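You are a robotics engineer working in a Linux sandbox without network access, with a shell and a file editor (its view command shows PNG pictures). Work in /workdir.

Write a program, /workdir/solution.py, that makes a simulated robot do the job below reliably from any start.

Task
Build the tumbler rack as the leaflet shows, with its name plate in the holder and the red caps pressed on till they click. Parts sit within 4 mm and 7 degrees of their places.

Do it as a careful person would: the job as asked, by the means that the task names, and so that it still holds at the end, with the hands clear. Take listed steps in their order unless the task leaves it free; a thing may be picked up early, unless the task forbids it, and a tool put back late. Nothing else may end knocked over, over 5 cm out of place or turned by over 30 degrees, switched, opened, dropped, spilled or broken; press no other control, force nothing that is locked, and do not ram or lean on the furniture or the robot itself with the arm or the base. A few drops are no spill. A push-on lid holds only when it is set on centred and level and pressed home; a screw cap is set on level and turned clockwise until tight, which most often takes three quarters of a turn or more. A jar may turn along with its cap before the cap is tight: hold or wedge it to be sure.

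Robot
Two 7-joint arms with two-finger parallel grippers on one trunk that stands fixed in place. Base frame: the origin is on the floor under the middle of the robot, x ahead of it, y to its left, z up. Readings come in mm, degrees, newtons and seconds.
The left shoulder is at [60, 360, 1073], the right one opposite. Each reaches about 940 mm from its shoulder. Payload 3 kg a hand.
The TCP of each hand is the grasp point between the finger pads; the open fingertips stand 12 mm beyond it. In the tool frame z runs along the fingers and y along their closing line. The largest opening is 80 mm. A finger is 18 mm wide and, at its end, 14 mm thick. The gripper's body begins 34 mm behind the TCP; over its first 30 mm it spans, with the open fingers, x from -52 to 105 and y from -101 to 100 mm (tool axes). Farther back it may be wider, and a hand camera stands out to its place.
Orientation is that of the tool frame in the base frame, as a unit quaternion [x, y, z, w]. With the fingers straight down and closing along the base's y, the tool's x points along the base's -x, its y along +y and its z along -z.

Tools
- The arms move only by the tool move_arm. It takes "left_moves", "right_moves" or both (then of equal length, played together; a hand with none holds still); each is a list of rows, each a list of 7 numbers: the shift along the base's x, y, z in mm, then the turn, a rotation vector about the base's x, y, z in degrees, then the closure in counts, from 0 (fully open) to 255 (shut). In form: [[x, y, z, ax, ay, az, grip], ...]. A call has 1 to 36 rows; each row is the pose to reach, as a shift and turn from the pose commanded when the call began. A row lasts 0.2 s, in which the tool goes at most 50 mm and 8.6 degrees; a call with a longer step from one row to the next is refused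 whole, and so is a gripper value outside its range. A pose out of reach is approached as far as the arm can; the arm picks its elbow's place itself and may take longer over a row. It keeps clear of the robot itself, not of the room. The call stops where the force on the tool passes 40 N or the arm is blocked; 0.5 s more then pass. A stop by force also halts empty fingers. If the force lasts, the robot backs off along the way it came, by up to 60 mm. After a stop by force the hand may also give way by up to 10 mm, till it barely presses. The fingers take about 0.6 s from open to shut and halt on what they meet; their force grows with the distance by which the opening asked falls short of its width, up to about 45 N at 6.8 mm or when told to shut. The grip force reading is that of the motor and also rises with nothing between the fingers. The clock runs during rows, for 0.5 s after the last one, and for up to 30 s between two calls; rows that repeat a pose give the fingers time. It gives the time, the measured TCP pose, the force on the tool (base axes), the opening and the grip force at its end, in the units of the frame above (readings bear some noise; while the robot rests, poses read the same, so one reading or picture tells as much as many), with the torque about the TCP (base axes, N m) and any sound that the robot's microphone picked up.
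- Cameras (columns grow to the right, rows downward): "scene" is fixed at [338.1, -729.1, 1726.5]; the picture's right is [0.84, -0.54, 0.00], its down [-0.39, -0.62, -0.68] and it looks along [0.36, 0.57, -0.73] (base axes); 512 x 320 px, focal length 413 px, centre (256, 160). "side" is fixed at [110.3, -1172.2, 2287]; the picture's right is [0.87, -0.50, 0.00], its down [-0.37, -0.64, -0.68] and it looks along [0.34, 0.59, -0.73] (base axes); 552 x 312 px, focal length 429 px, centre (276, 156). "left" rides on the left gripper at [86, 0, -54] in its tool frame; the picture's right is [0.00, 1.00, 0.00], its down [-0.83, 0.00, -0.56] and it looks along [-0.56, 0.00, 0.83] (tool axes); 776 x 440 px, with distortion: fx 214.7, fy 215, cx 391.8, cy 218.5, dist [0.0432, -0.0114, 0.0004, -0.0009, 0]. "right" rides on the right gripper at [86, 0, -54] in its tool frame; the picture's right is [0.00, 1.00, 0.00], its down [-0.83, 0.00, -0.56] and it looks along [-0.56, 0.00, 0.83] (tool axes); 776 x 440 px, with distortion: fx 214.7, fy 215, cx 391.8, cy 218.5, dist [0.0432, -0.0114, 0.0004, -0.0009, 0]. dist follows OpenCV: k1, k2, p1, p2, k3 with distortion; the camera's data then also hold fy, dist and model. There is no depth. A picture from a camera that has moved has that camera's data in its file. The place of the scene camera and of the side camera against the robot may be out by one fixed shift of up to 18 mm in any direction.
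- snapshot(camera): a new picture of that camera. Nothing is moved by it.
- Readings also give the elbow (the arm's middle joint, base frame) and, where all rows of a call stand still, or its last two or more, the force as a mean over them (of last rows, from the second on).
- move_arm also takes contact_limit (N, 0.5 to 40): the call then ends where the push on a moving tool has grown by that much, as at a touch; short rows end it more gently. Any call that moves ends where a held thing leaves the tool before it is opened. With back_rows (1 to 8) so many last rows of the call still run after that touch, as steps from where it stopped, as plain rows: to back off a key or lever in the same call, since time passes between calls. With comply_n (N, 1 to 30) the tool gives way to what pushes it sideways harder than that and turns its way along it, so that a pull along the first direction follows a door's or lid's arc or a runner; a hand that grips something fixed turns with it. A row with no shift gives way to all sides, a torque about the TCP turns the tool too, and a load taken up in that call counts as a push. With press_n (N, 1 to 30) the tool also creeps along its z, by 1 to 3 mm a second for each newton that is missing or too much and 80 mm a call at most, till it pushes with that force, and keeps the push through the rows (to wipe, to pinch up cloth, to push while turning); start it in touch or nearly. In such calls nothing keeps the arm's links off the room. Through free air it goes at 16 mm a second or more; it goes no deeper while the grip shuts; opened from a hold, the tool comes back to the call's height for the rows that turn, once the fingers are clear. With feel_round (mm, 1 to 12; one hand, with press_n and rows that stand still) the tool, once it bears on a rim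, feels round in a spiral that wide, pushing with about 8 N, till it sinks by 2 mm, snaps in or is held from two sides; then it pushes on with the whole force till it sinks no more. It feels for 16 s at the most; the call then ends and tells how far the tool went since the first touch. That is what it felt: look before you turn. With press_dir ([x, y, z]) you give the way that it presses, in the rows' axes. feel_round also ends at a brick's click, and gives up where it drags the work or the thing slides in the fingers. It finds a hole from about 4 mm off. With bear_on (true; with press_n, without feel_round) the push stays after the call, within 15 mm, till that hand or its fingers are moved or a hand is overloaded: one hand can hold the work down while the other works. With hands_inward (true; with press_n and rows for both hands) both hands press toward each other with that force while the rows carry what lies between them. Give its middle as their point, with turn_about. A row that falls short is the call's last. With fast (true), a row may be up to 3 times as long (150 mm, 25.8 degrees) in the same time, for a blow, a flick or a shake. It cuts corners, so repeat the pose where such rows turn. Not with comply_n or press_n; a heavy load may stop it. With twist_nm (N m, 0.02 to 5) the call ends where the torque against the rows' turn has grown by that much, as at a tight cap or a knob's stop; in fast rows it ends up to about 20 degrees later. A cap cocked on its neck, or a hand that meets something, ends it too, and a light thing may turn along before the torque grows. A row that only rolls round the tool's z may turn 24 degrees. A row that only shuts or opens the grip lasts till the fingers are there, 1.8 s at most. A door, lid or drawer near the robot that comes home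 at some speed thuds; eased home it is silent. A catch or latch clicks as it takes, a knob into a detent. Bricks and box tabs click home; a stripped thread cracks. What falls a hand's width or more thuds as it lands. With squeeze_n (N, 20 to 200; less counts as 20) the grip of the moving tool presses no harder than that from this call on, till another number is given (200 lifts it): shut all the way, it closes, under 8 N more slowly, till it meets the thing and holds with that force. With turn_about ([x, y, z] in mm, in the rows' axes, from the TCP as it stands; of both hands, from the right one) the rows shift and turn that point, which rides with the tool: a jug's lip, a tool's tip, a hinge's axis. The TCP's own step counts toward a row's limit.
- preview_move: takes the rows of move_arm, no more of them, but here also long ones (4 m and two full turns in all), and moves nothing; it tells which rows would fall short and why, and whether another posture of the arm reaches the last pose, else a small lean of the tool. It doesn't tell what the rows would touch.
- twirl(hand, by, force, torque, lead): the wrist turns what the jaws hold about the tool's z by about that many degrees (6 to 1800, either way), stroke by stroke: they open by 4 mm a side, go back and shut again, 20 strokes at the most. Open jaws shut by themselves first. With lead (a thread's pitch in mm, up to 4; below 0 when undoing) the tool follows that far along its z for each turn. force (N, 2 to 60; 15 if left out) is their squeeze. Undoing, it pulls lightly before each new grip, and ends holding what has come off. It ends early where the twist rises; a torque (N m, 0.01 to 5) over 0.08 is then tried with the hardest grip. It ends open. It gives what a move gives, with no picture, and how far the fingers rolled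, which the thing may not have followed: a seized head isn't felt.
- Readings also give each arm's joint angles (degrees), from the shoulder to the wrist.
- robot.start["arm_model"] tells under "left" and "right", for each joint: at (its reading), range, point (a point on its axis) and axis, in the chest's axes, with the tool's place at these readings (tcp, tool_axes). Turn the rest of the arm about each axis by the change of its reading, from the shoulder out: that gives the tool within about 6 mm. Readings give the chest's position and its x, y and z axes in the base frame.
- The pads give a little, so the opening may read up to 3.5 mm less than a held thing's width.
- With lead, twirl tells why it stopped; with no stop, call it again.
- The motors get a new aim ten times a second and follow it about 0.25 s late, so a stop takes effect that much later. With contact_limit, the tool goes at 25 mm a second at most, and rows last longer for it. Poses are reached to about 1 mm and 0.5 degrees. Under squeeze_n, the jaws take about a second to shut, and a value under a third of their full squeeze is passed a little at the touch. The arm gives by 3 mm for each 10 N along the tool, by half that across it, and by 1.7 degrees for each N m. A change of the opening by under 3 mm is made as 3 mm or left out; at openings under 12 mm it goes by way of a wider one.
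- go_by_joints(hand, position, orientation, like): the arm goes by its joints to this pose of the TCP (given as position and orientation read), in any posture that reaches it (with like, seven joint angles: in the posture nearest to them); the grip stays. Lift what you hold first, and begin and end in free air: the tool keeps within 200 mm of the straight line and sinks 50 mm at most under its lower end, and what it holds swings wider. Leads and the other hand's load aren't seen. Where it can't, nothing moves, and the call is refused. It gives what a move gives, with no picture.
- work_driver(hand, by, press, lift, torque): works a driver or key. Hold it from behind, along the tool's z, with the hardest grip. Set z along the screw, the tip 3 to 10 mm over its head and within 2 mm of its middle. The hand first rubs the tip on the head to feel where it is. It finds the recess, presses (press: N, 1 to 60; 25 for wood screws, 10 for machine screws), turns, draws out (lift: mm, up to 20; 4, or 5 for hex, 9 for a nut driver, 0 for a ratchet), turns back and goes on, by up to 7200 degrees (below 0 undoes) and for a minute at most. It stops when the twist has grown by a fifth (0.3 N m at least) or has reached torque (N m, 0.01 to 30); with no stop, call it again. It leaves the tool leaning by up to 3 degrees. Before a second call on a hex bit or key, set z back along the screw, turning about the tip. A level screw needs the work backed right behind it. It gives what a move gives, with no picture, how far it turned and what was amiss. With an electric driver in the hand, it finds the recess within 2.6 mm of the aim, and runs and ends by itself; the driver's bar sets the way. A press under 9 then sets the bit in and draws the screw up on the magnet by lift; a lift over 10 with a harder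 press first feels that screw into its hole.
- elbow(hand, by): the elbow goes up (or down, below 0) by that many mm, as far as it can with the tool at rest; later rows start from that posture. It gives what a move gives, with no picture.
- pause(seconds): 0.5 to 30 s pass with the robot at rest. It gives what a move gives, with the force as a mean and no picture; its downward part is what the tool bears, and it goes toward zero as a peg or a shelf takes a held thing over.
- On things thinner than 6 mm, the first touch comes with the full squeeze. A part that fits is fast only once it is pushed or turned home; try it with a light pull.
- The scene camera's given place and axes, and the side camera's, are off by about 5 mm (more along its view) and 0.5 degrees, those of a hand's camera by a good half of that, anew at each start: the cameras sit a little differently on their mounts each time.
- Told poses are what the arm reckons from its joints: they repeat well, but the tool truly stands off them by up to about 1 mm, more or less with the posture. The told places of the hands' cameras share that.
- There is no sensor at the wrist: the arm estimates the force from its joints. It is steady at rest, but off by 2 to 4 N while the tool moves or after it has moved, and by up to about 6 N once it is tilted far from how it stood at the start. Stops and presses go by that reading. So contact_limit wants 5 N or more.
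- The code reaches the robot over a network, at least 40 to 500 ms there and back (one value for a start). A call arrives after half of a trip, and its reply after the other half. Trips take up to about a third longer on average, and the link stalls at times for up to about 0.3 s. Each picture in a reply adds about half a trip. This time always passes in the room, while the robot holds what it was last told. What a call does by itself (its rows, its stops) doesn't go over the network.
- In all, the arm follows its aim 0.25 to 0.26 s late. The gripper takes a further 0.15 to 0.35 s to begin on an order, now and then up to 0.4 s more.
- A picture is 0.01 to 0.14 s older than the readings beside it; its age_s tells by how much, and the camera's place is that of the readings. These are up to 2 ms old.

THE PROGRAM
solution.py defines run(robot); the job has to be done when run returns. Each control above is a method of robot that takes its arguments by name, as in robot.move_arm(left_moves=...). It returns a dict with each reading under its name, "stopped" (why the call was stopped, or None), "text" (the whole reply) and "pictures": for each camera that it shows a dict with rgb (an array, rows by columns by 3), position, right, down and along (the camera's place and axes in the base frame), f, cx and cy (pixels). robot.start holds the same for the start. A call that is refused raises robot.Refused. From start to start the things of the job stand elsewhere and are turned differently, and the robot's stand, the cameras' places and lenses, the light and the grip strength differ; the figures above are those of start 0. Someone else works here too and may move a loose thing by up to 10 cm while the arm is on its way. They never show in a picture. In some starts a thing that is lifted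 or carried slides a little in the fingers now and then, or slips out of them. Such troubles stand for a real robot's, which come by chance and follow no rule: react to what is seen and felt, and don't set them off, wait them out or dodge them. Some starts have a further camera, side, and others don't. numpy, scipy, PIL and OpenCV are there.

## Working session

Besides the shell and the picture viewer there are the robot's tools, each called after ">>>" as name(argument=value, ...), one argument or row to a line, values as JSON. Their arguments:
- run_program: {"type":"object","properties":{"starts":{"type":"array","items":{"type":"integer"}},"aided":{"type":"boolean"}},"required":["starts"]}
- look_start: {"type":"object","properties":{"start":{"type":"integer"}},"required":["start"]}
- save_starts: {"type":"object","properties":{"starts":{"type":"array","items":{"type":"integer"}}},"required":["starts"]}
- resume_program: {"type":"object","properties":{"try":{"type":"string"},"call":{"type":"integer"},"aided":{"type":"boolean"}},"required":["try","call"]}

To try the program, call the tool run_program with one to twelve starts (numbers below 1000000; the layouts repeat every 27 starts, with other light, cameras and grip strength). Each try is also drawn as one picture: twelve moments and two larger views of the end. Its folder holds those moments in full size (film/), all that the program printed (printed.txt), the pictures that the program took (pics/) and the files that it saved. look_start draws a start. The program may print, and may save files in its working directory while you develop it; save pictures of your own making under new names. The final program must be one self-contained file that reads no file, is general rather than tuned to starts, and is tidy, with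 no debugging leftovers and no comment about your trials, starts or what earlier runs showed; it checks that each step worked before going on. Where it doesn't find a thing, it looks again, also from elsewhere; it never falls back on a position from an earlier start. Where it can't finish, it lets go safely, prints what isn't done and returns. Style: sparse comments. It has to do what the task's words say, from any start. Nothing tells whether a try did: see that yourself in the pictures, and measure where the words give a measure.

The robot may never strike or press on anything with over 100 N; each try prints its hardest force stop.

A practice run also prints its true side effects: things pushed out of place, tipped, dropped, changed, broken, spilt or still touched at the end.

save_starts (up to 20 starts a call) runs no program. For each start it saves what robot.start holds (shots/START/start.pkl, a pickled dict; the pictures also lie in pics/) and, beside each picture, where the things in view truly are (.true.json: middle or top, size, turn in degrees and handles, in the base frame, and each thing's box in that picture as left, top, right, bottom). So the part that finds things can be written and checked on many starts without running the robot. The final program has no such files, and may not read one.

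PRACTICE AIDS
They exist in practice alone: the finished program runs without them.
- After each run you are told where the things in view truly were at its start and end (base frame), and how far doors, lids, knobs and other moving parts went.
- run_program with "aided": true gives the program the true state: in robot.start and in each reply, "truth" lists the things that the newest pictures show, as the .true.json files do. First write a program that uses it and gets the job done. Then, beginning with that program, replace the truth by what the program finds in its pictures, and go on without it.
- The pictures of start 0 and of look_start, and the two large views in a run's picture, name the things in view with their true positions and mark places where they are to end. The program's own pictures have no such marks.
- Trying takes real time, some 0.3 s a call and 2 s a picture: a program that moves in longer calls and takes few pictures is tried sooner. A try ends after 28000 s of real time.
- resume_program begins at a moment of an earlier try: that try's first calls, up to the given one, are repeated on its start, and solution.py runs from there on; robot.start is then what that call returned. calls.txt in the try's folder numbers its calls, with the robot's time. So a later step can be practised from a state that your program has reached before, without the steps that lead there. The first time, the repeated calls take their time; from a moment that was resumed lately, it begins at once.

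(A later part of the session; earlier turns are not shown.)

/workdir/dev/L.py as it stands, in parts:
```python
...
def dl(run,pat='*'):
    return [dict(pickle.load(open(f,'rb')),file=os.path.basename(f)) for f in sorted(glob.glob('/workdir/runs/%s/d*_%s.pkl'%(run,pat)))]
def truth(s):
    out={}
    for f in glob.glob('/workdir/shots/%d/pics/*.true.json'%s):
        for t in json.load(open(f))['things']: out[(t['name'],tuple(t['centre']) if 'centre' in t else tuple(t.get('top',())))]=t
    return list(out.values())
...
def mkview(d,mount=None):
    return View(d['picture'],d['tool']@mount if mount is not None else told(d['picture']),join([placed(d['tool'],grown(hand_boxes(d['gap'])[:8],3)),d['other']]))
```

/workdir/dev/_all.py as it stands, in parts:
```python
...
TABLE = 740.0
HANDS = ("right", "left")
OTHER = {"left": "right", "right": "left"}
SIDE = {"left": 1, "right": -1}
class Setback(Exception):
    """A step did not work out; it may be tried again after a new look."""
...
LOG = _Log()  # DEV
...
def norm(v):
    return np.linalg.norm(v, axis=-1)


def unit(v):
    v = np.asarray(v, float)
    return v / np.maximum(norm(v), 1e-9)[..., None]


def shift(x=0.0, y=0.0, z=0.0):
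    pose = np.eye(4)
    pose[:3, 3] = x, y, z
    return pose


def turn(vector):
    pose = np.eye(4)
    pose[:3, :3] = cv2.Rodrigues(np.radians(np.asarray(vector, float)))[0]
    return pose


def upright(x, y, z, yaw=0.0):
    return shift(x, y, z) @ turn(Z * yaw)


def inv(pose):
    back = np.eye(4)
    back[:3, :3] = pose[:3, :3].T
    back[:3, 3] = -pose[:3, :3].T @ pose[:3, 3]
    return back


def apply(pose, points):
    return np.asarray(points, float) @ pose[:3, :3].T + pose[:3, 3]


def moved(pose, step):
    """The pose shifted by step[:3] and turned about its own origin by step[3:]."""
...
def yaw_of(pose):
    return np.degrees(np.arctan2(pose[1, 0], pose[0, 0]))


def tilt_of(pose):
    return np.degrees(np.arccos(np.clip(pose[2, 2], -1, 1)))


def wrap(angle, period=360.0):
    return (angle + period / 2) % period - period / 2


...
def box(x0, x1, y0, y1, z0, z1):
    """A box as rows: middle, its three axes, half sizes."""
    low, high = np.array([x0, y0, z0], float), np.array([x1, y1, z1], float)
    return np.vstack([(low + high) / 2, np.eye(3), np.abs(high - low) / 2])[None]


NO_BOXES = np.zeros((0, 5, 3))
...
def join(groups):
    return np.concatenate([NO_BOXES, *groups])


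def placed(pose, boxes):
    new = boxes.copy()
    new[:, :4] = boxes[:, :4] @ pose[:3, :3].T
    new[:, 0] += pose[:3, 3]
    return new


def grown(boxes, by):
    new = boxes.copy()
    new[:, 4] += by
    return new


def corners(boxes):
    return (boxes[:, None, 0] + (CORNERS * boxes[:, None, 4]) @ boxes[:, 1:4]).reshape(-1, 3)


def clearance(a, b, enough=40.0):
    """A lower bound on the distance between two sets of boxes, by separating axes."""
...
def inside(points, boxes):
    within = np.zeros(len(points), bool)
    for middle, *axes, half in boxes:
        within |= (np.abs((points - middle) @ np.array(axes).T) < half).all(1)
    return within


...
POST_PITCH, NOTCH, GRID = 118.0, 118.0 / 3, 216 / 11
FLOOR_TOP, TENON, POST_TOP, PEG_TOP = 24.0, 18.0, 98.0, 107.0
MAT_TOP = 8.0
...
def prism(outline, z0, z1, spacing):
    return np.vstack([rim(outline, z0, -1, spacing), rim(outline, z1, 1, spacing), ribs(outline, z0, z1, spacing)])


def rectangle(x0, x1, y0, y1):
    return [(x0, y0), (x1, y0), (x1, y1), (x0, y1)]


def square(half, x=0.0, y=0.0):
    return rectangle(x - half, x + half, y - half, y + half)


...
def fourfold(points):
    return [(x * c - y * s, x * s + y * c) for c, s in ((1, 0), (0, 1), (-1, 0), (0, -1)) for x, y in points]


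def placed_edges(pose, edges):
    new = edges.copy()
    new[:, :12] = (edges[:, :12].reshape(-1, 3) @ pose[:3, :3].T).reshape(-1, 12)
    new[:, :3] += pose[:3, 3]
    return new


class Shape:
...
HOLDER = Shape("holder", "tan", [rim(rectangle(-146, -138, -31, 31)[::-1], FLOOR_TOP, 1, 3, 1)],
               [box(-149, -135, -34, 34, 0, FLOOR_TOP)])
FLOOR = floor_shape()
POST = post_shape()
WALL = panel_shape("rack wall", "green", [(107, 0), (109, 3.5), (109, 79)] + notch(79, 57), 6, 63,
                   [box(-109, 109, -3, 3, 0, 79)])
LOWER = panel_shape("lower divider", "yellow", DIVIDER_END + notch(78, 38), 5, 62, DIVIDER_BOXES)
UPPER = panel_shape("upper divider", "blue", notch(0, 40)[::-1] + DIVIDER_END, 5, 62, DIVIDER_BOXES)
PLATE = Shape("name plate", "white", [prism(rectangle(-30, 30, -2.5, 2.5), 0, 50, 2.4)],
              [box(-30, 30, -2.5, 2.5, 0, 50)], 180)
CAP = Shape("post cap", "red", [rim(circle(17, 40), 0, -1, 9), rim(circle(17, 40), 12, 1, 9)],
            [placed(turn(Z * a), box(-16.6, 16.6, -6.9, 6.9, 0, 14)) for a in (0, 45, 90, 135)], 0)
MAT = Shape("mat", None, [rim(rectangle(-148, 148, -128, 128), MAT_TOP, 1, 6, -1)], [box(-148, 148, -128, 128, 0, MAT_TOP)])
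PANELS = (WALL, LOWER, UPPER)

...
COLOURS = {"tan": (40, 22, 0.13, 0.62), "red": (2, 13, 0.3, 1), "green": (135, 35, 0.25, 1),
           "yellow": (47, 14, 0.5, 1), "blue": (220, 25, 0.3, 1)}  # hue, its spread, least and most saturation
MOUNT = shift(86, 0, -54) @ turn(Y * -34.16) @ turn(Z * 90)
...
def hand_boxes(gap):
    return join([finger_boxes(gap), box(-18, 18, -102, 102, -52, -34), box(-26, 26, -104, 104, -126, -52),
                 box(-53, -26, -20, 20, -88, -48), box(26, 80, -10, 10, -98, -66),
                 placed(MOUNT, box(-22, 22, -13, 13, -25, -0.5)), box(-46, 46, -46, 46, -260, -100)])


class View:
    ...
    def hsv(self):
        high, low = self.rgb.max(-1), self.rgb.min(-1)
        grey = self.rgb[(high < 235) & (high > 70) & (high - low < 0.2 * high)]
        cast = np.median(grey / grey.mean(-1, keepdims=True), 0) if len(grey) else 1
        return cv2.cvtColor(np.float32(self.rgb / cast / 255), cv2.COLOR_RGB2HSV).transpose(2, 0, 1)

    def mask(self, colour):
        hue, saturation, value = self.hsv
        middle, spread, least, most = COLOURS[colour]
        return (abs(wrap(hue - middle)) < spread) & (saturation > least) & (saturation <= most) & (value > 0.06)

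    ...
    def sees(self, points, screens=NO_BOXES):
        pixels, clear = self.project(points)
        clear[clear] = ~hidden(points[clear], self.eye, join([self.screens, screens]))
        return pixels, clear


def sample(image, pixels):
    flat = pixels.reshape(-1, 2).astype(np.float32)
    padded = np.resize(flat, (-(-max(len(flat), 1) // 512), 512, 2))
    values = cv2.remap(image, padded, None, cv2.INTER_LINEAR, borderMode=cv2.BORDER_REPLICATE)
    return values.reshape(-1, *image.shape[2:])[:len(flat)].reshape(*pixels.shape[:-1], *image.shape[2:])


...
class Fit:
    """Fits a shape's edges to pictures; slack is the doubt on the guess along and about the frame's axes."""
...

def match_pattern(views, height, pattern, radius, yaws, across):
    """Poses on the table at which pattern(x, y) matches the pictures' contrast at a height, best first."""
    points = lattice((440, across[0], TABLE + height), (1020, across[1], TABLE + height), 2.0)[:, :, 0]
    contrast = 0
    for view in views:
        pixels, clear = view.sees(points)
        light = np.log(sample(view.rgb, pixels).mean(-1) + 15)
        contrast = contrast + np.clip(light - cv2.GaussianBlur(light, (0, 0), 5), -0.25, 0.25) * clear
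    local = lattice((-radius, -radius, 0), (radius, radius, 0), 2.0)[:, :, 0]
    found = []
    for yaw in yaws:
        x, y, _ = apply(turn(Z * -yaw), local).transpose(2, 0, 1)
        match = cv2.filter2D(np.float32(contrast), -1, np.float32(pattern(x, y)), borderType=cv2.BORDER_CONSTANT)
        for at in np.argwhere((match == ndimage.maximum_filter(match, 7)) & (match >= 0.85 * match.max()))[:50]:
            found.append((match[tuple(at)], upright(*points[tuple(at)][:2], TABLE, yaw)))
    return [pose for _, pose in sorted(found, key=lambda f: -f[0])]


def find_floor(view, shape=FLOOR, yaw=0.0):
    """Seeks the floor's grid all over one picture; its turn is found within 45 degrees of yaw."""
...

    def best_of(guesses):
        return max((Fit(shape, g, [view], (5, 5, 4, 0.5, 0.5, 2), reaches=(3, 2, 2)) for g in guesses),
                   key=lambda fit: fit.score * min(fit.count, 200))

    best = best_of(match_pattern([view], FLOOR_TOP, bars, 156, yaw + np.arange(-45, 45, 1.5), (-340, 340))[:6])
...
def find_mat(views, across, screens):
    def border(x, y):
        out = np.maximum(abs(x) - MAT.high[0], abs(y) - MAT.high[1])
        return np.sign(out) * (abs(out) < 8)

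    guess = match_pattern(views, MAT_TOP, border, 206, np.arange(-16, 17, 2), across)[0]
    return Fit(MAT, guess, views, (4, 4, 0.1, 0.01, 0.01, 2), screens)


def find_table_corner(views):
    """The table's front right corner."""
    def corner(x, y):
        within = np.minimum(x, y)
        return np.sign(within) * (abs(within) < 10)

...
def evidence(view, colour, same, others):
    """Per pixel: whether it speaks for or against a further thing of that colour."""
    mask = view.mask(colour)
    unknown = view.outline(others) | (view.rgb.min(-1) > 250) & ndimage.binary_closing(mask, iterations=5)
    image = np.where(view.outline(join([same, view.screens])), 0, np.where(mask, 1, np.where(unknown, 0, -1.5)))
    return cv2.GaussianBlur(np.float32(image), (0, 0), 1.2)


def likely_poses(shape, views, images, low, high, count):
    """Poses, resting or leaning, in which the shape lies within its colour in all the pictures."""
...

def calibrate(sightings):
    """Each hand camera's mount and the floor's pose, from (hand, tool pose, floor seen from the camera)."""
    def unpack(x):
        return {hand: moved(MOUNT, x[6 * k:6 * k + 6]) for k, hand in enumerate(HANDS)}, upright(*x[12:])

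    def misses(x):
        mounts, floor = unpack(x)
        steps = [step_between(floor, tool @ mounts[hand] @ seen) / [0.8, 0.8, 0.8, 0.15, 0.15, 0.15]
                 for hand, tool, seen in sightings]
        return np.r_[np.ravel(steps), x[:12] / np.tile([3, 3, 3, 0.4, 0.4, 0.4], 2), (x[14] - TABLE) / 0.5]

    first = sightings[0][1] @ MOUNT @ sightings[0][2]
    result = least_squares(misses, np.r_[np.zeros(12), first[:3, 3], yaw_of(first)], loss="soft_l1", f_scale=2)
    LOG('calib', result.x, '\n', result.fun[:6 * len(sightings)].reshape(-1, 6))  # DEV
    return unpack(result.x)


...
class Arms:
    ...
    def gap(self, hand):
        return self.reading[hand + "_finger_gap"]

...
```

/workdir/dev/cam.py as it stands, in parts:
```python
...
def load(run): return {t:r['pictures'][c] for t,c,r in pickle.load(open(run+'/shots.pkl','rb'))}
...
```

View /workdir/v/a.png

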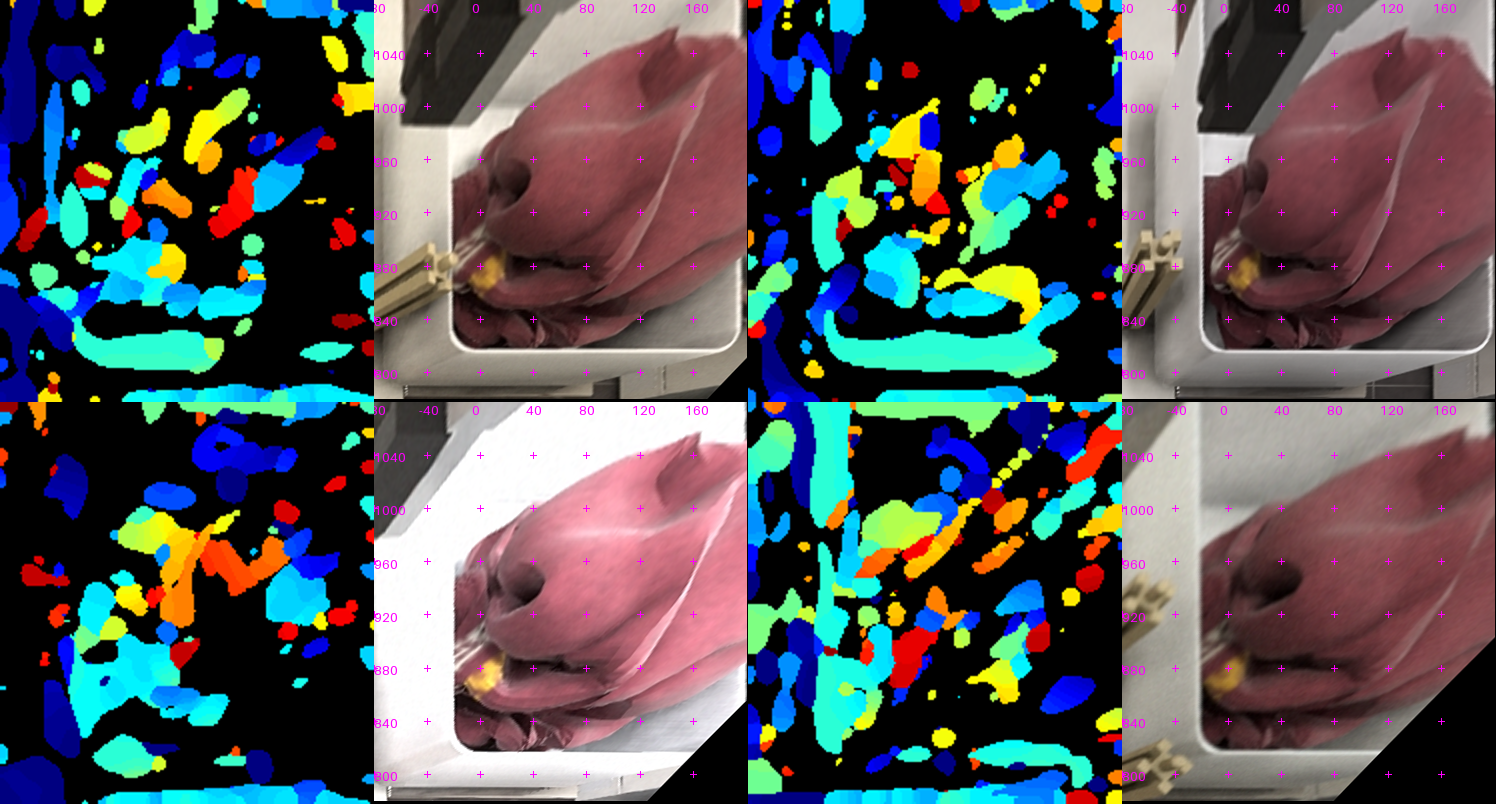

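```bash
cd /workdir && python3 - <<'EOF'
p='/workdir/src/20_shapes.py'; s=open(p).read()
a=s.index('MAT = Shape'); b=s.index('PANELS = (')
s=s[:a]+'''MAT = Shape("mat", None, [prism(rectangle(-149, 149, -129, 129), 0, MAT_TOP, 6)], [box(-149, 149, -129, 129, 0, MAT_TOP)])
'''+s[b:]
open(p,'w').write(s)
p='/workdir/src/40_find.py'; s=open(p).read()
s=s.replace('def match_pattern(views, height, pattern, radius, yaws, across):','def match_pattern(views, height, pattern, radius, yaws, across, grey=False):')
s=s.replace('''        light = np.log(sample(view.rgb, pixels).mean(-1) + 15)
        contrast''','''        light = np.log(sample(view.rgb, pixels).mean(-1) + 15)
        if grey:
            clear &= ~ndimage.binary_dilation(sample(view.hsv[1], pixels) > 0.3, iterations=4)
        contrast''')
s=s.replace('''    guess = match_pattern(views, MAT_TOP, border, 206, np.arange(-16, 17, 2), across)[0]
    return Fit(MAT, guess, views, (4, 4, 0.1, 0.01, 0.01, 2), screens)
''','''    guesses = match_pattern(views, MAT_TOP, border, 206, np.arange(-16, 17, 2), across, grey=True)[:6]
    return best_fit(Fit(MAT, guess, views, (4, 4, 0.1, 0.01, 0.01, 2), screens) for guess in guesses)
''')
s=s.replace('''    def best_of(guesses):
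        return max((Fit(shape, g, [view], (5, 5, 4, 0.5, 0.5, 2), reaches=(3, 2, 2)) for g in guesses),
                   key=lambda fit: fit.score * min(fit.count, 200))
''','''    def best_of(guesses):
        return best_fit(Fit(shape, guess, [view], (5, 5, 4, 0.5, 0.5, 2), reaches=(3, 2, 2)) for guess in guesses)
''')
s=s.replace('def match_pattern','''def best_fit(fits):
    return max(fits, key=lambda fit: fit.score)


def match_pattern''',1)
s=s.replace('def calibrate','''def rested(shape, pose, level):
    """The nearest pose in which the shape rests flat on what is under it."""
    axes = np.vstack([pose[:3, :3].T, -pose[:3, :3].T])
    up = axes[axes[:, 2].argmax()]
    flat = moved(pose @ shift(*shape.middle), np.r_[0, 0, 0, unit(np.cross(up, Z)) * np.degrees(np.arccos(min(up[2], 1)))])
    height = level(flat[:3, 3])
    flat = flat @ shift(*-shape.middle)
    return shift(z=height - apply(flat, corners(shape.boxes))[:, 2].min()) @ flat


def fit_loose(shape, guesses, views, screens, level):
    """Fits a loose part, as resting flat unless a leaning pose suits the pictures clearly better."""
    def best_of(poses, slack):
        return best_fit(Fit(shape, pose, views, slack, screens, frame=shift(*apply(pose, shape.middle))) for pose in poses)

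    flat = best_of([rested(shape, guess, level) for guess in guesses], (4, 4, 1, 0.5, 0.5, 8))
    leaning = best_of([*guesses, flat.pose], (3, 3, 3, 6, 6, 8))
    return leaning if leaning.score > flat.score + 0.08 else flat


def coloured(shape, pose, views, screens):
    """The share of the shape's visible skin that shows its colour."""
    if shape.colour not in COLOURS:
        return 1.0
    seen = [(view, *view.sees(apply(pose, shape.skin), screens)) for view in views]
    shown = np.concatenate([sample(np.float32(view.mask(shape.colour)), pixels)[clear] for view, pixels, clear in seen])
    return shown.sum() / max(len(shown), 1)


def calibrate''',1)
open(p,'w').write(s)
EOF
cat > src/60_scene.py <<'EOF'
# ---------------------------------------------------------------- what is where

class Part:
    def __init__(self, shape, pose):
        self.shape, self.pose = shape, pose

    @property
    def boxes(self):
        return placed(self.pose, self.shape.boxes)

    @property
    def middle(self):
        return apply(self.pose, self.shape.middle)


class Seat(Part):
    """A part's place in the floor's frame; depth is the way from its first touch to home."""

    def __init__(self, shape, depth, x, y, z, yaw=0.0):
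        super().__init__(shape, upright(x, y, z, yaw))
        self.depth, self.filled = depth, False


def rack_seats():
    foot = FLOOR_TOP - TENON
    return ([Seat(PLATE, FLOOR_TOP, -142, 0, 0, 90)]
            + [Seat(POST, TENON, x, y, foot) for x, y in square(POST_PITCH)]
            + [Seat(WALL, 80, x, y, FLOOR_TOP, 90 * bool(x)) for x, y in fourfold([(POST_PITCH, 0)])]
            + [Seat(LOWER, 79, x, 0, FLOOR_TOP, 90) for x in (-NOTCH, NOTCH)]
            + [Seat(UPPER, 79, 0, y, FLOOR_TOP) for y in (-NOTCH, NOTCH)]
            + [Seat(CAP, PEG_TOP - POST_TOP, x, y, foot + POST_TOP) for x, y in square(POST_PITCH)])


# What stands on the mats, in a mat's frame, and the furniture, from the table's front right corner.
PANEL_SLOTS = [shift(0, 31 * (k - 3.5), MAT_TOP) for k in range(8)]
PLATE_SLOT = upright(-88, 0, MAT_TOP, 90)
NESTS = join([box(77, 107, y - 15, y + 15, 0, 28) for y in (-93, -31, 31, 93)] + [box(-96, -80, -26, 26, 0, 22)])
FURNITURE = join([box(274, 600, -200, 25, 0, 87), box(345, 560, -200, 0, 0, 115), box(325, 560, -200, -22, 0, 150),
                  box(340, 560, -200, -50, 0, 180), box(30, 520, 1010, 1250, 0, 50),
                  placed(shift(x=412) @ turn(Y * 30), box(0, 10, 280, 800, 0, 330))])


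class Scene:
    def __init__(self, arms):
        self.arms = arms
        self.mounts = dict.fromkeys(HANDS, MOUNT)
        self.seats, self.loose, self.mats = rack_seats(), [], {}
        self.floor = self.corner = None
        self.ground = self.fixtures = NO_BOXES

    def look(self, hand):
        picture = self.arms.robot.snapshot(camera=hand)["pictures"][hand]
        tool = self.arms.tool(hand)
        fingers = placed(tool, grown(hand_boxes(self.arms.gap(hand) + 4)[:8], 2))
        view = View(picture, tool @ self.mounts[hand], join([fingers, self.arms.boxes(OTHER[hand])]))
        view.hand, view.tool = hand, tool
        LOG.view(view, self)  # DEV
        return view

    def level(self, point):
        on_mat = any((abs(apply(inv(mat), point)[:2]) < MAT.high[:2]).all() for mat in self.mats.values())
        on_floor = abs(apply(inv(self.floor), point)[:2]).max() < FLOOR.high[0]
        return TABLE + (FLOOR_TOP if on_floor else MAT_TOP * on_mat)

    def rack(self, without=None):
        """The floor with the parts that sit on it."""
        parts = [seat for seat in self.seats if seat.filled and seat is not without]
        return Shape("rack", "tan", [FLOOR.edges, HOLDER.edges] + [placed_edges(p.pose, p.shape.edges) for p in parts],
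                     [FLOOR.boxes] + [p.boxes for p in parts])

    def parts(self, without=None):
        seated = [Part(s.shape, self.floor @ s.pose) for s in self.seats if s.filled and s is not without]
        return [Part(FLOOR, self.floor)] + seated + [part for part in self.loose if part is not without]

    def screens(self, without=None):
        return join([self.fixtures] + [part.boxes for part in self.parts(without)])

    def missing(self, shape):
        return (sum(seat.shape is shape and not seat.filled for seat in self.seats)
                - sum(part.shape is shape for part in self.loose))

    def map_table(self, views):
        """Finds the floor, the mats and the table's corner, and sets the cameras right by the floor."""
        fits = [(view, find_floor(view)) for view in views]
        fits = [(view, fit.pose) for view, fit in fits if fit.score > 0.68 and fit.count > 300]
        if any(sum(view.hand == hand for view, _ in fits) < 2 for hand in HANDS):
            raise Setback("the rack floor is not found")
        fits = [(view, pose @ turn(Z * 90 * round(wrap(yaw_of(fits[0][1]) - yaw_of(pose)) / 90))) for view, pose in fits]
        sides = [turn(Z * yaw) for yaw in (0, 90, 180, 270)]
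        scores = [sum(Fit(HOLDER, pose @ side, [view], (0.5, 0.5, 0.5, 0.1, 0.1, 0.1), reaches=(2,)).score ** 2
                      for view, pose in fits) for side in sides]
        LOG('holder', np.array(scores))  # DEV
        side = sides[int(np.argmax(scores))]
        self.mounts, self.floor, misfit = calibrate([(v.hand, v.tool, inv(v.camera) @ pose @ side) for v, pose in fits])
        if misfit > 6 or max(scores) < 1.3 * sorted(scores)[-2]:
            raise Setback("the pictures of the rack floor do not agree")
        for view in views:
            view.camera = view.tool @ self.mounts[view.hand]
        for hand, side in SIDE.items():
            fit = find_mat(views, sorted((0, 640 * side)), placed(self.floor, FLOOR.boxes))
            LOG('mat', fit.pose, fit.score)  # DEV
            if fit.score < 0.3:
                raise Setback(f"the {hand} mat is not found")
            self.mats[hand] = fit.pose
        self.corner = shift(*find_table_corner(views), TABLE)
        self.ground = join([placed(self.corner, box(0, 800, 0, 1250, -60, 0))]
                           + [placed(mat, MAT.boxes) for mat in self.mats.values()])
        self.fixtures = join([placed(self.mats["right"], NESTS), placed(self.corner, FURNITURE)])

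    def accept(self, shape, fit, views):
        screens = self.screens()
        good = (fit.score > 0.5 and fit.count > 25 and coloured(shape, fit.pose, views, screens) > 0.55
                and clearance(placed(fit.pose, shape.boxes), join(p.boxes for p in self.parts())) > -3)
        LOG('  found' if good else '  not', shape.name, fit.pose, fit.score, fit.count, coloured(shape, fit.pose, views, screens))  # DEV
        if good:
            self.loose.append(Part(shape, fit.pose))
        return good

    def find_in_stands(self, views):
        slots = [self.mats["left"] @ slot for slot in PANEL_SLOTS]
        for slot in slots:
            others = join(placed(other, WALL.boxes) for other in slots if other is not slot)
            shape = max(PANELS, key=lambda s: coloured(s, slot, views["left"], others))
            if self.missing(shape) > 0:
                self.accept(shape, Fit(shape, slot, views["left"], (4, 3, 1, 1, 0.5, 2), others, (3, 2)), views["left"])
        if self.missing(PLATE) > 0:
            guesses = [self.mats["right"] @ PLATE_SLOT @ shift(y=y) for y in (-3, 0, 3)]
            self.accept(PLATE, fit_loose(PLATE, guesses, views["right"], self.screens(), self.level), views["right"])

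    def find_scattered(self, shape, views):
        low, high = apply(self.corner, [(0, 0, 0), (450, 1100, MAT_TOP)])
        while self.missing(shape) > 0:
            same = join(part.boxes for part in self.parts() if part.shape.colour == shape.colour)
            screens = self.screens()
            images = [evidence(view, shape.colour, same, screens) for view in views]
            guesses = [pose for votes, pose in likely_poses(shape, views, images, low, high, 4) if votes > 0.3
                       and not inside(apply(pose, [shape.middle]), self.fixtures)[0]][:5]
            spins = [turn(Z * yaw) for yaw in (range(0, 90, 22) if shape is POST else [0])]
            fits = [fit_loose(shape, [guess @ spin for spin in spins], views, screens, self.level) for guess in guesses]
            if not any(self.accept(shape, fit, views) for fit in sorted(fits, key=lambda fit: -fit.score)):
                return


EOF
python3 - <<'EOF'
p='/workdir/src/40_find.py'; s=open(p).read()
s=s.replace("    LOG('calib', result.x, '\\n', result.fun[:6 * len(sightings)].reshape(-1, 6))  # DEV\n    return unpack(result.x)","    LOG('calib', result.x, abs(result.fun[:6 * len(sightings)]).max())  # DEV\n    return *unpack(result.x), abs(result.fun[:6 * len(sightings)]).max()")
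s=s.replace('''"""Each hand camera's mount and the floor's pose, from (hand, tool pose, floor seen from the camera)."""''','''"""The cameras' mounts, the floor's pose and the misfit, from (hand, tool pose, floor as its camera saw it)."""''')
open(p,'w').write(s)
EOF
cd dev && cat > t10.py <<'EOF'
from L import *
import _all
C=pickle.load(open('calib2.pkl','rb'))
for s in [int(a) for a in sys.argv[1:]]:
    D=dl('007_start%d'%s); V=[mkview(d,MOUNT) for d in D]; T=truth(s)
    for v,d in zip(V,D): v.hand,v.tool=d['hand'],d['tool']
    _all.calibrate=lambda x:(*C[s],0)
    print('START',s); t=time.time()
    sc=Scene(None); sc.map_table(V)
    W={h:[v for v in V if v.hand==h] for h in HANDS}
    sc.find_in_stands(W); sc.find_scattered(POST,W['right']); sc.find_scattered(CAP,W['right'])
    print('RES',s,'%.0fs'%(time.time()-t),[sc.missing(x) for x in (PLATE,POST,*PANELS,CAP)],np.array([min([norm(p.middle-x['centre']) for p in sc.loose if p.shape.name==x['name']],default=99) for x in T if x['name']!='rack floor']).round(0),[(round(tilt_of(p.pose))) for p in sc.loose if tilt_of(p.pose)>2],[x['tilt'] for x in T if x['tilt']>1])
    pickle.dump(dict(floor=sc.floor,mats=sc.mats,corner=sc.corner,ground=sc.ground,fixtures=sc.fixtures,loose=[(p.shape.name,p.pose) for p in sc.loose]),open('scene%d.pkl'%s,'wb'))
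EOF
export OMP_NUM_THREADS=1 OPENBLAS_NUM_THREADS=1; (python3 t10.py 0 4 9 11 13 16 > o1.txt 2>&1 & python3 t10.py 17 18 19 21 23 24 > o2.txt 2>&1; wait); grep -h -e RES -e Error -e ' not ' -e ^mat o1.txt o2.txt; head -24 o1.txt
```

```text
mat [783.28 338.64 739.98] yaw -3.6 tilt 0.0 0.66
mat [ 774.52 -285.18  740.05] yaw 0.0 tilt 0.0 0.76
  not post cap [ 772.38 -430.36  754.76] yaw -151.3 tilt 118.0 0.46 137 0.95673966
  not post cap [ 769.42 -425.1   739.9 ] yaw -24.4 tilt 0.0 0.42 114 0.75531006
RES 0 14s [0, 0, 0, 0, 0, 1] [1. 1. 1. 7. 1. 1. 0. 0. 0. 1. 2. 1. 0. 0. 1.] [19] [23]
mat [774.38 376.12 739.95] yaw -0.1 tilt 0.0 0.43
mat [ 789.9  -225.56  740.  ] yaw -0.5 tilt 0.0 0.71
  not upper divider [774.07 267.84 748.68] yaw -0.0 tilt 0.7 0.32 531 0.5977252
  not upper divider [771.45 297.89 749.09] yaw 0.4 tilt 0.6 0.36 495 0.7588778
  not lower divider [775.33 331.81 746.38] yaw 0.2 tilt 0.4 0.26 425 0.3546041
  not lower divider [774.58 361.36 748.38] yaw 0.2 tilt 0.8 0.27 511 0.5939026
  not rack wall [774.77 391.58 748.85] yaw -0.1 tilt 1.2 0.33 462 0.2946981
  not rack wall [775.2  421.76 748.53] yaw 0.0 tilt 1.3 0.35 441 0.7522685
  not rack wall [774.99 453.2  749.37] yaw -1.3 tilt 1.2 0.39 376 0.92801195
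  not rack wall [774.36 486.79 748.39] yaw -0.3 tilt 0.2 0.38 335 0.89374167
RES 4 14s [0, 0, 4, 2, 2, 0] [ 1.  2.  0.  2. 99. 99. 99. 99. 99. 99. 99. 99.  1.  2.  3.] [] []
mat [767.87 348.63 740.06] yaw -3.2 tilt 0.0 0.63
mat [ 778.26 -285.34  739.94] yaw -2.5 tilt 0.0 0.72
RES 9 15s [0, 0, 0, 0, 0, 0] [2. 1. 1. 1. 1. 1. 1. 1. 1. 1. 1. 0. 1. 0. 1.] [29] []
mat [780.86  39.75 739.99] yaw 10.1 tilt 0.0 0.45
mat [ 773.99 -283.48  740.13] yaw 0.1 tilt 0.0 0.64
  not rack wall [798.42 -66.19 747.63] yaw 9.4 tilt 0.3 0.26 163 0.0
  not rack wall [794.64 -36.44 748.16] yaw 10.5 tilt 0.1 0.33 188 0.0
  not lower divider [789.33  -4.97 748.14] yaw 10.2 tilt 0.0 0.34 275 0.01428786
  not lower divider [783.49  24.48 747.46] yaw 10.2 tilt 0.3 0.36 329 0.026123047
  not lower divider [778.88  55.28 748.12] yaw 10.3 tilt 0.1 0.36 359 0.03164334
  not lower divider [773.12  84.94 748.22] yaw 10.5 tilt 0.3 0.40 387 0.037475586
  not lower divider [768.61 117.51 748.22] yaw 10.7 tilt 1.0 0.38 415 0.05802409
  not lower divider [761.31 146.81 746.91] yaw 10.1 tilt 0.1 0.27 593 0.034083407
  not post cap [ 817.12 -422.26  740.52] yaw 77.2 tilt 0.0 0.47 109 0.7379761
  not post cap [ 818.43 -425.91  755.61] yaw -155.5 tilt 116.4 0.47 117 0.9477471
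RES 11 15s [0, 0, 4, 2, 2, 1] [ 3.  4.  4.  3. 99. 99. 99. 99. 99. 99. 99. 99.  2.  1.  1.] [] []
mat [772.31 332.04 740.01] yaw -2.1 tilt 0.0 0.57
mat [ 773.68 -284.78  740.03] yaw -0.1 tilt 0.0 0.77
RES 13 15s [0, 0, 0, 0, 0, 0] [0. 1. 2. 2. 2. 2. 2. 2. 2. 2. 2. 1. 1. 1. 1.] [] []
mat [775.5  332.92 740.07] yaw -0.3 tilt 0.0 0.56
mat [ 772.39 -285.34  740.05] yaw -0.3 tilt 0.0 0.80
RES 16 16s [0, 0, 0, 0, 0, 0] [3. 2. 2. 2. 2. 2. 3. 3. 2. 2. 2. 2. 2. 2. 3.] [18] [16]
mat [774.   340.02 740.05] yaw 1.1 tilt 0.0 0.65
mat [ 775.15 -284.26  740.05] yaw 0.1 tilt 0.0 0.75
RES 17 14s [0, 0, 0, 0, 0, 0] [1. 1. 1. 1. 1. 0. 1. 0. 1. 0. 1. 1. 1. 1. 1.] [] []
mat [779.64 302.93 740.04] yaw -5.2 tilt 0.0 0.52
mat [ 773.48 -333.48  740.06] yaw -0.0 tilt 0.0 0.71
RES 18 15s [0, 0, 0, 0, 0, 0] [3. 2. 2. 3. 2. 3. 2. 2. 2. 3. 2. 2. 2. 3. 2.] [2, 4] []
mat [767.48 402.84 739.99] yaw -0.5 tilt 0.0 0.58
mat [ 787.15 -239.89  740.07] yaw -1.2 tilt 0.0 0.81
RES 19 15s [0, 0, 0, 0, 0, 0] [7. 1. 1. 1. 1. 1. 1. 1. 2. 1. 1. 1. 1. 1. 0.] [] []
mat [779.86 349.27 740.03] yaw -7.0 tilt 0.0 0.56
mat [ 774.4  -285.09  739.95] yaw 0.1 tilt 0.0 0.72
  not post cap [ 761.94 -421.41  739.78] yaw 144.2 tilt 0.0 0.49 111 0.7751736
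  not post cap [ 765.97 -426.51  755.1 ] yaw -154.9 tilt 122.0 0.44 135 0.9467502
  not post cap [ 924.37 -416.76  745.14] yaw 157.4 tilt 87.2 0.40 91 0.7211746
RES 21 14s [0, 0, 0, 0, 0, 2] [ 1.  2.  0.  1.  1.  1.  2.  1.  1.  1.  2.  1.  1.  0. 67.] [] [24]
mat [780.68 233.25 740.04] yaw -0.0 tilt 0.0 0.56
mat [ 774.81 -384.35  740.03] yaw 0.0 tilt 0.0 0.67
RES 23 15s [0, 0, 0, 0, 0, 0] [1. 1. 1. 1. 0. 0. 0. 0. 0. 0. 0. 0. 1. 1. 1.] [22] [21]
mat [777.57 337.25 740.01] yaw -4.7 tilt 0.0 0.56
mat [ 773.71 -284.35  740.03] yaw -0.1 tilt 0.0 0.73
RES 24 15s [0, 0, 0, 0, 0, 0] [1. 1. 1. 1. 1. 1. 2. 1. 2. 2. 1. 1. 1. 1. 9.] [] []
START 0
holder [2.31 0.   0.13 0.39]
mat [783.28 338.64 739.98] yaw -3.6 tilt 0.0 0.66
mat [ 774.52 -285.18  740.05] yaw 0.0 tilt 0.0 0.76
  found upper divider [777.24 230.85 748.01] yaw -3.5 tilt 0.4 0.63 479 0.9265718
  found upper divider [779.26 261.74 748.  ] yaw -3.5 tilt 0.4 0.60 524 0.82775736
  found lower divider [780.68 293.04 748.43] yaw -3.4 tilt 0.0 0.62 485 0.7466773
  found lower divider [782.74 324.02 747.97] yaw -3.6 tilt 0.2 0.80 385 0.71773726
  found rack wall [784.74 354.89 748.14] yaw -3.7 tilt 0.3 0.68 434 0.749283
  found rack wall [786.93 386.45 748.15] yaw -3.6 tilt 0.2 0.70 442 0.90208673
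  found rack wall [787.97 415.64 748.56] yaw -3.6 tilt 1.0 0.68 442 0.8972168
  found rack wall [790.71 448.64 748.09] yaw -3.6 tilt 0.4 0.71 383 0.866393
  found name plate [ 685.09 -285.17  748.28] yaw 90.0 tilt 0.2 0.83 285 1.00
  found corner post [ 811.31 -307.15  748.16] yaw 106.2 tilt 0.2 0.87 515 0.9201781
  found corner post [ 865.44 -192.23  749.25] yaw 89.8 tilt 0.1 0.87 378 0.88976943
  found corner post [ 878.58 -427.75  733.79] yaw -0.7 tilt 18.9 0.60 465 0.94985497
  found corner post [ 939.06 -353.    740.07] yaw -52.0 tilt 0.1 0.85 410 0.80691963
  found post cap [ 807.21 -367.34  748.51] yaw 72.1 tilt 0.0 0.88 112 0.9571262
  found post cap [ 775.11 -254.23  748.48] yaw 101.4 tilt 0.0 0.86 99 0.95977575
  found post cap [ 775.12 -192.33  747.96] yaw 19.4 tilt 0.0 0.92 73 0.9555359
  not post cap [ 772.38 -430.36  754.76] yaw -151.3 tilt 118.0 0.46 137 0.95673966
  not post cap [ 769.42 -425.1   739.9 ] yaw -24.4 tilt 0.0 0.42 114 0.75531006
RES 0 14s [0, 0, 0, 0, 0, 1] [1. 1. 1. 7. 1. 1. 0. 0. 0. 1. 2. 1. 0. 0. 1.] [19] [23]
START 4
```

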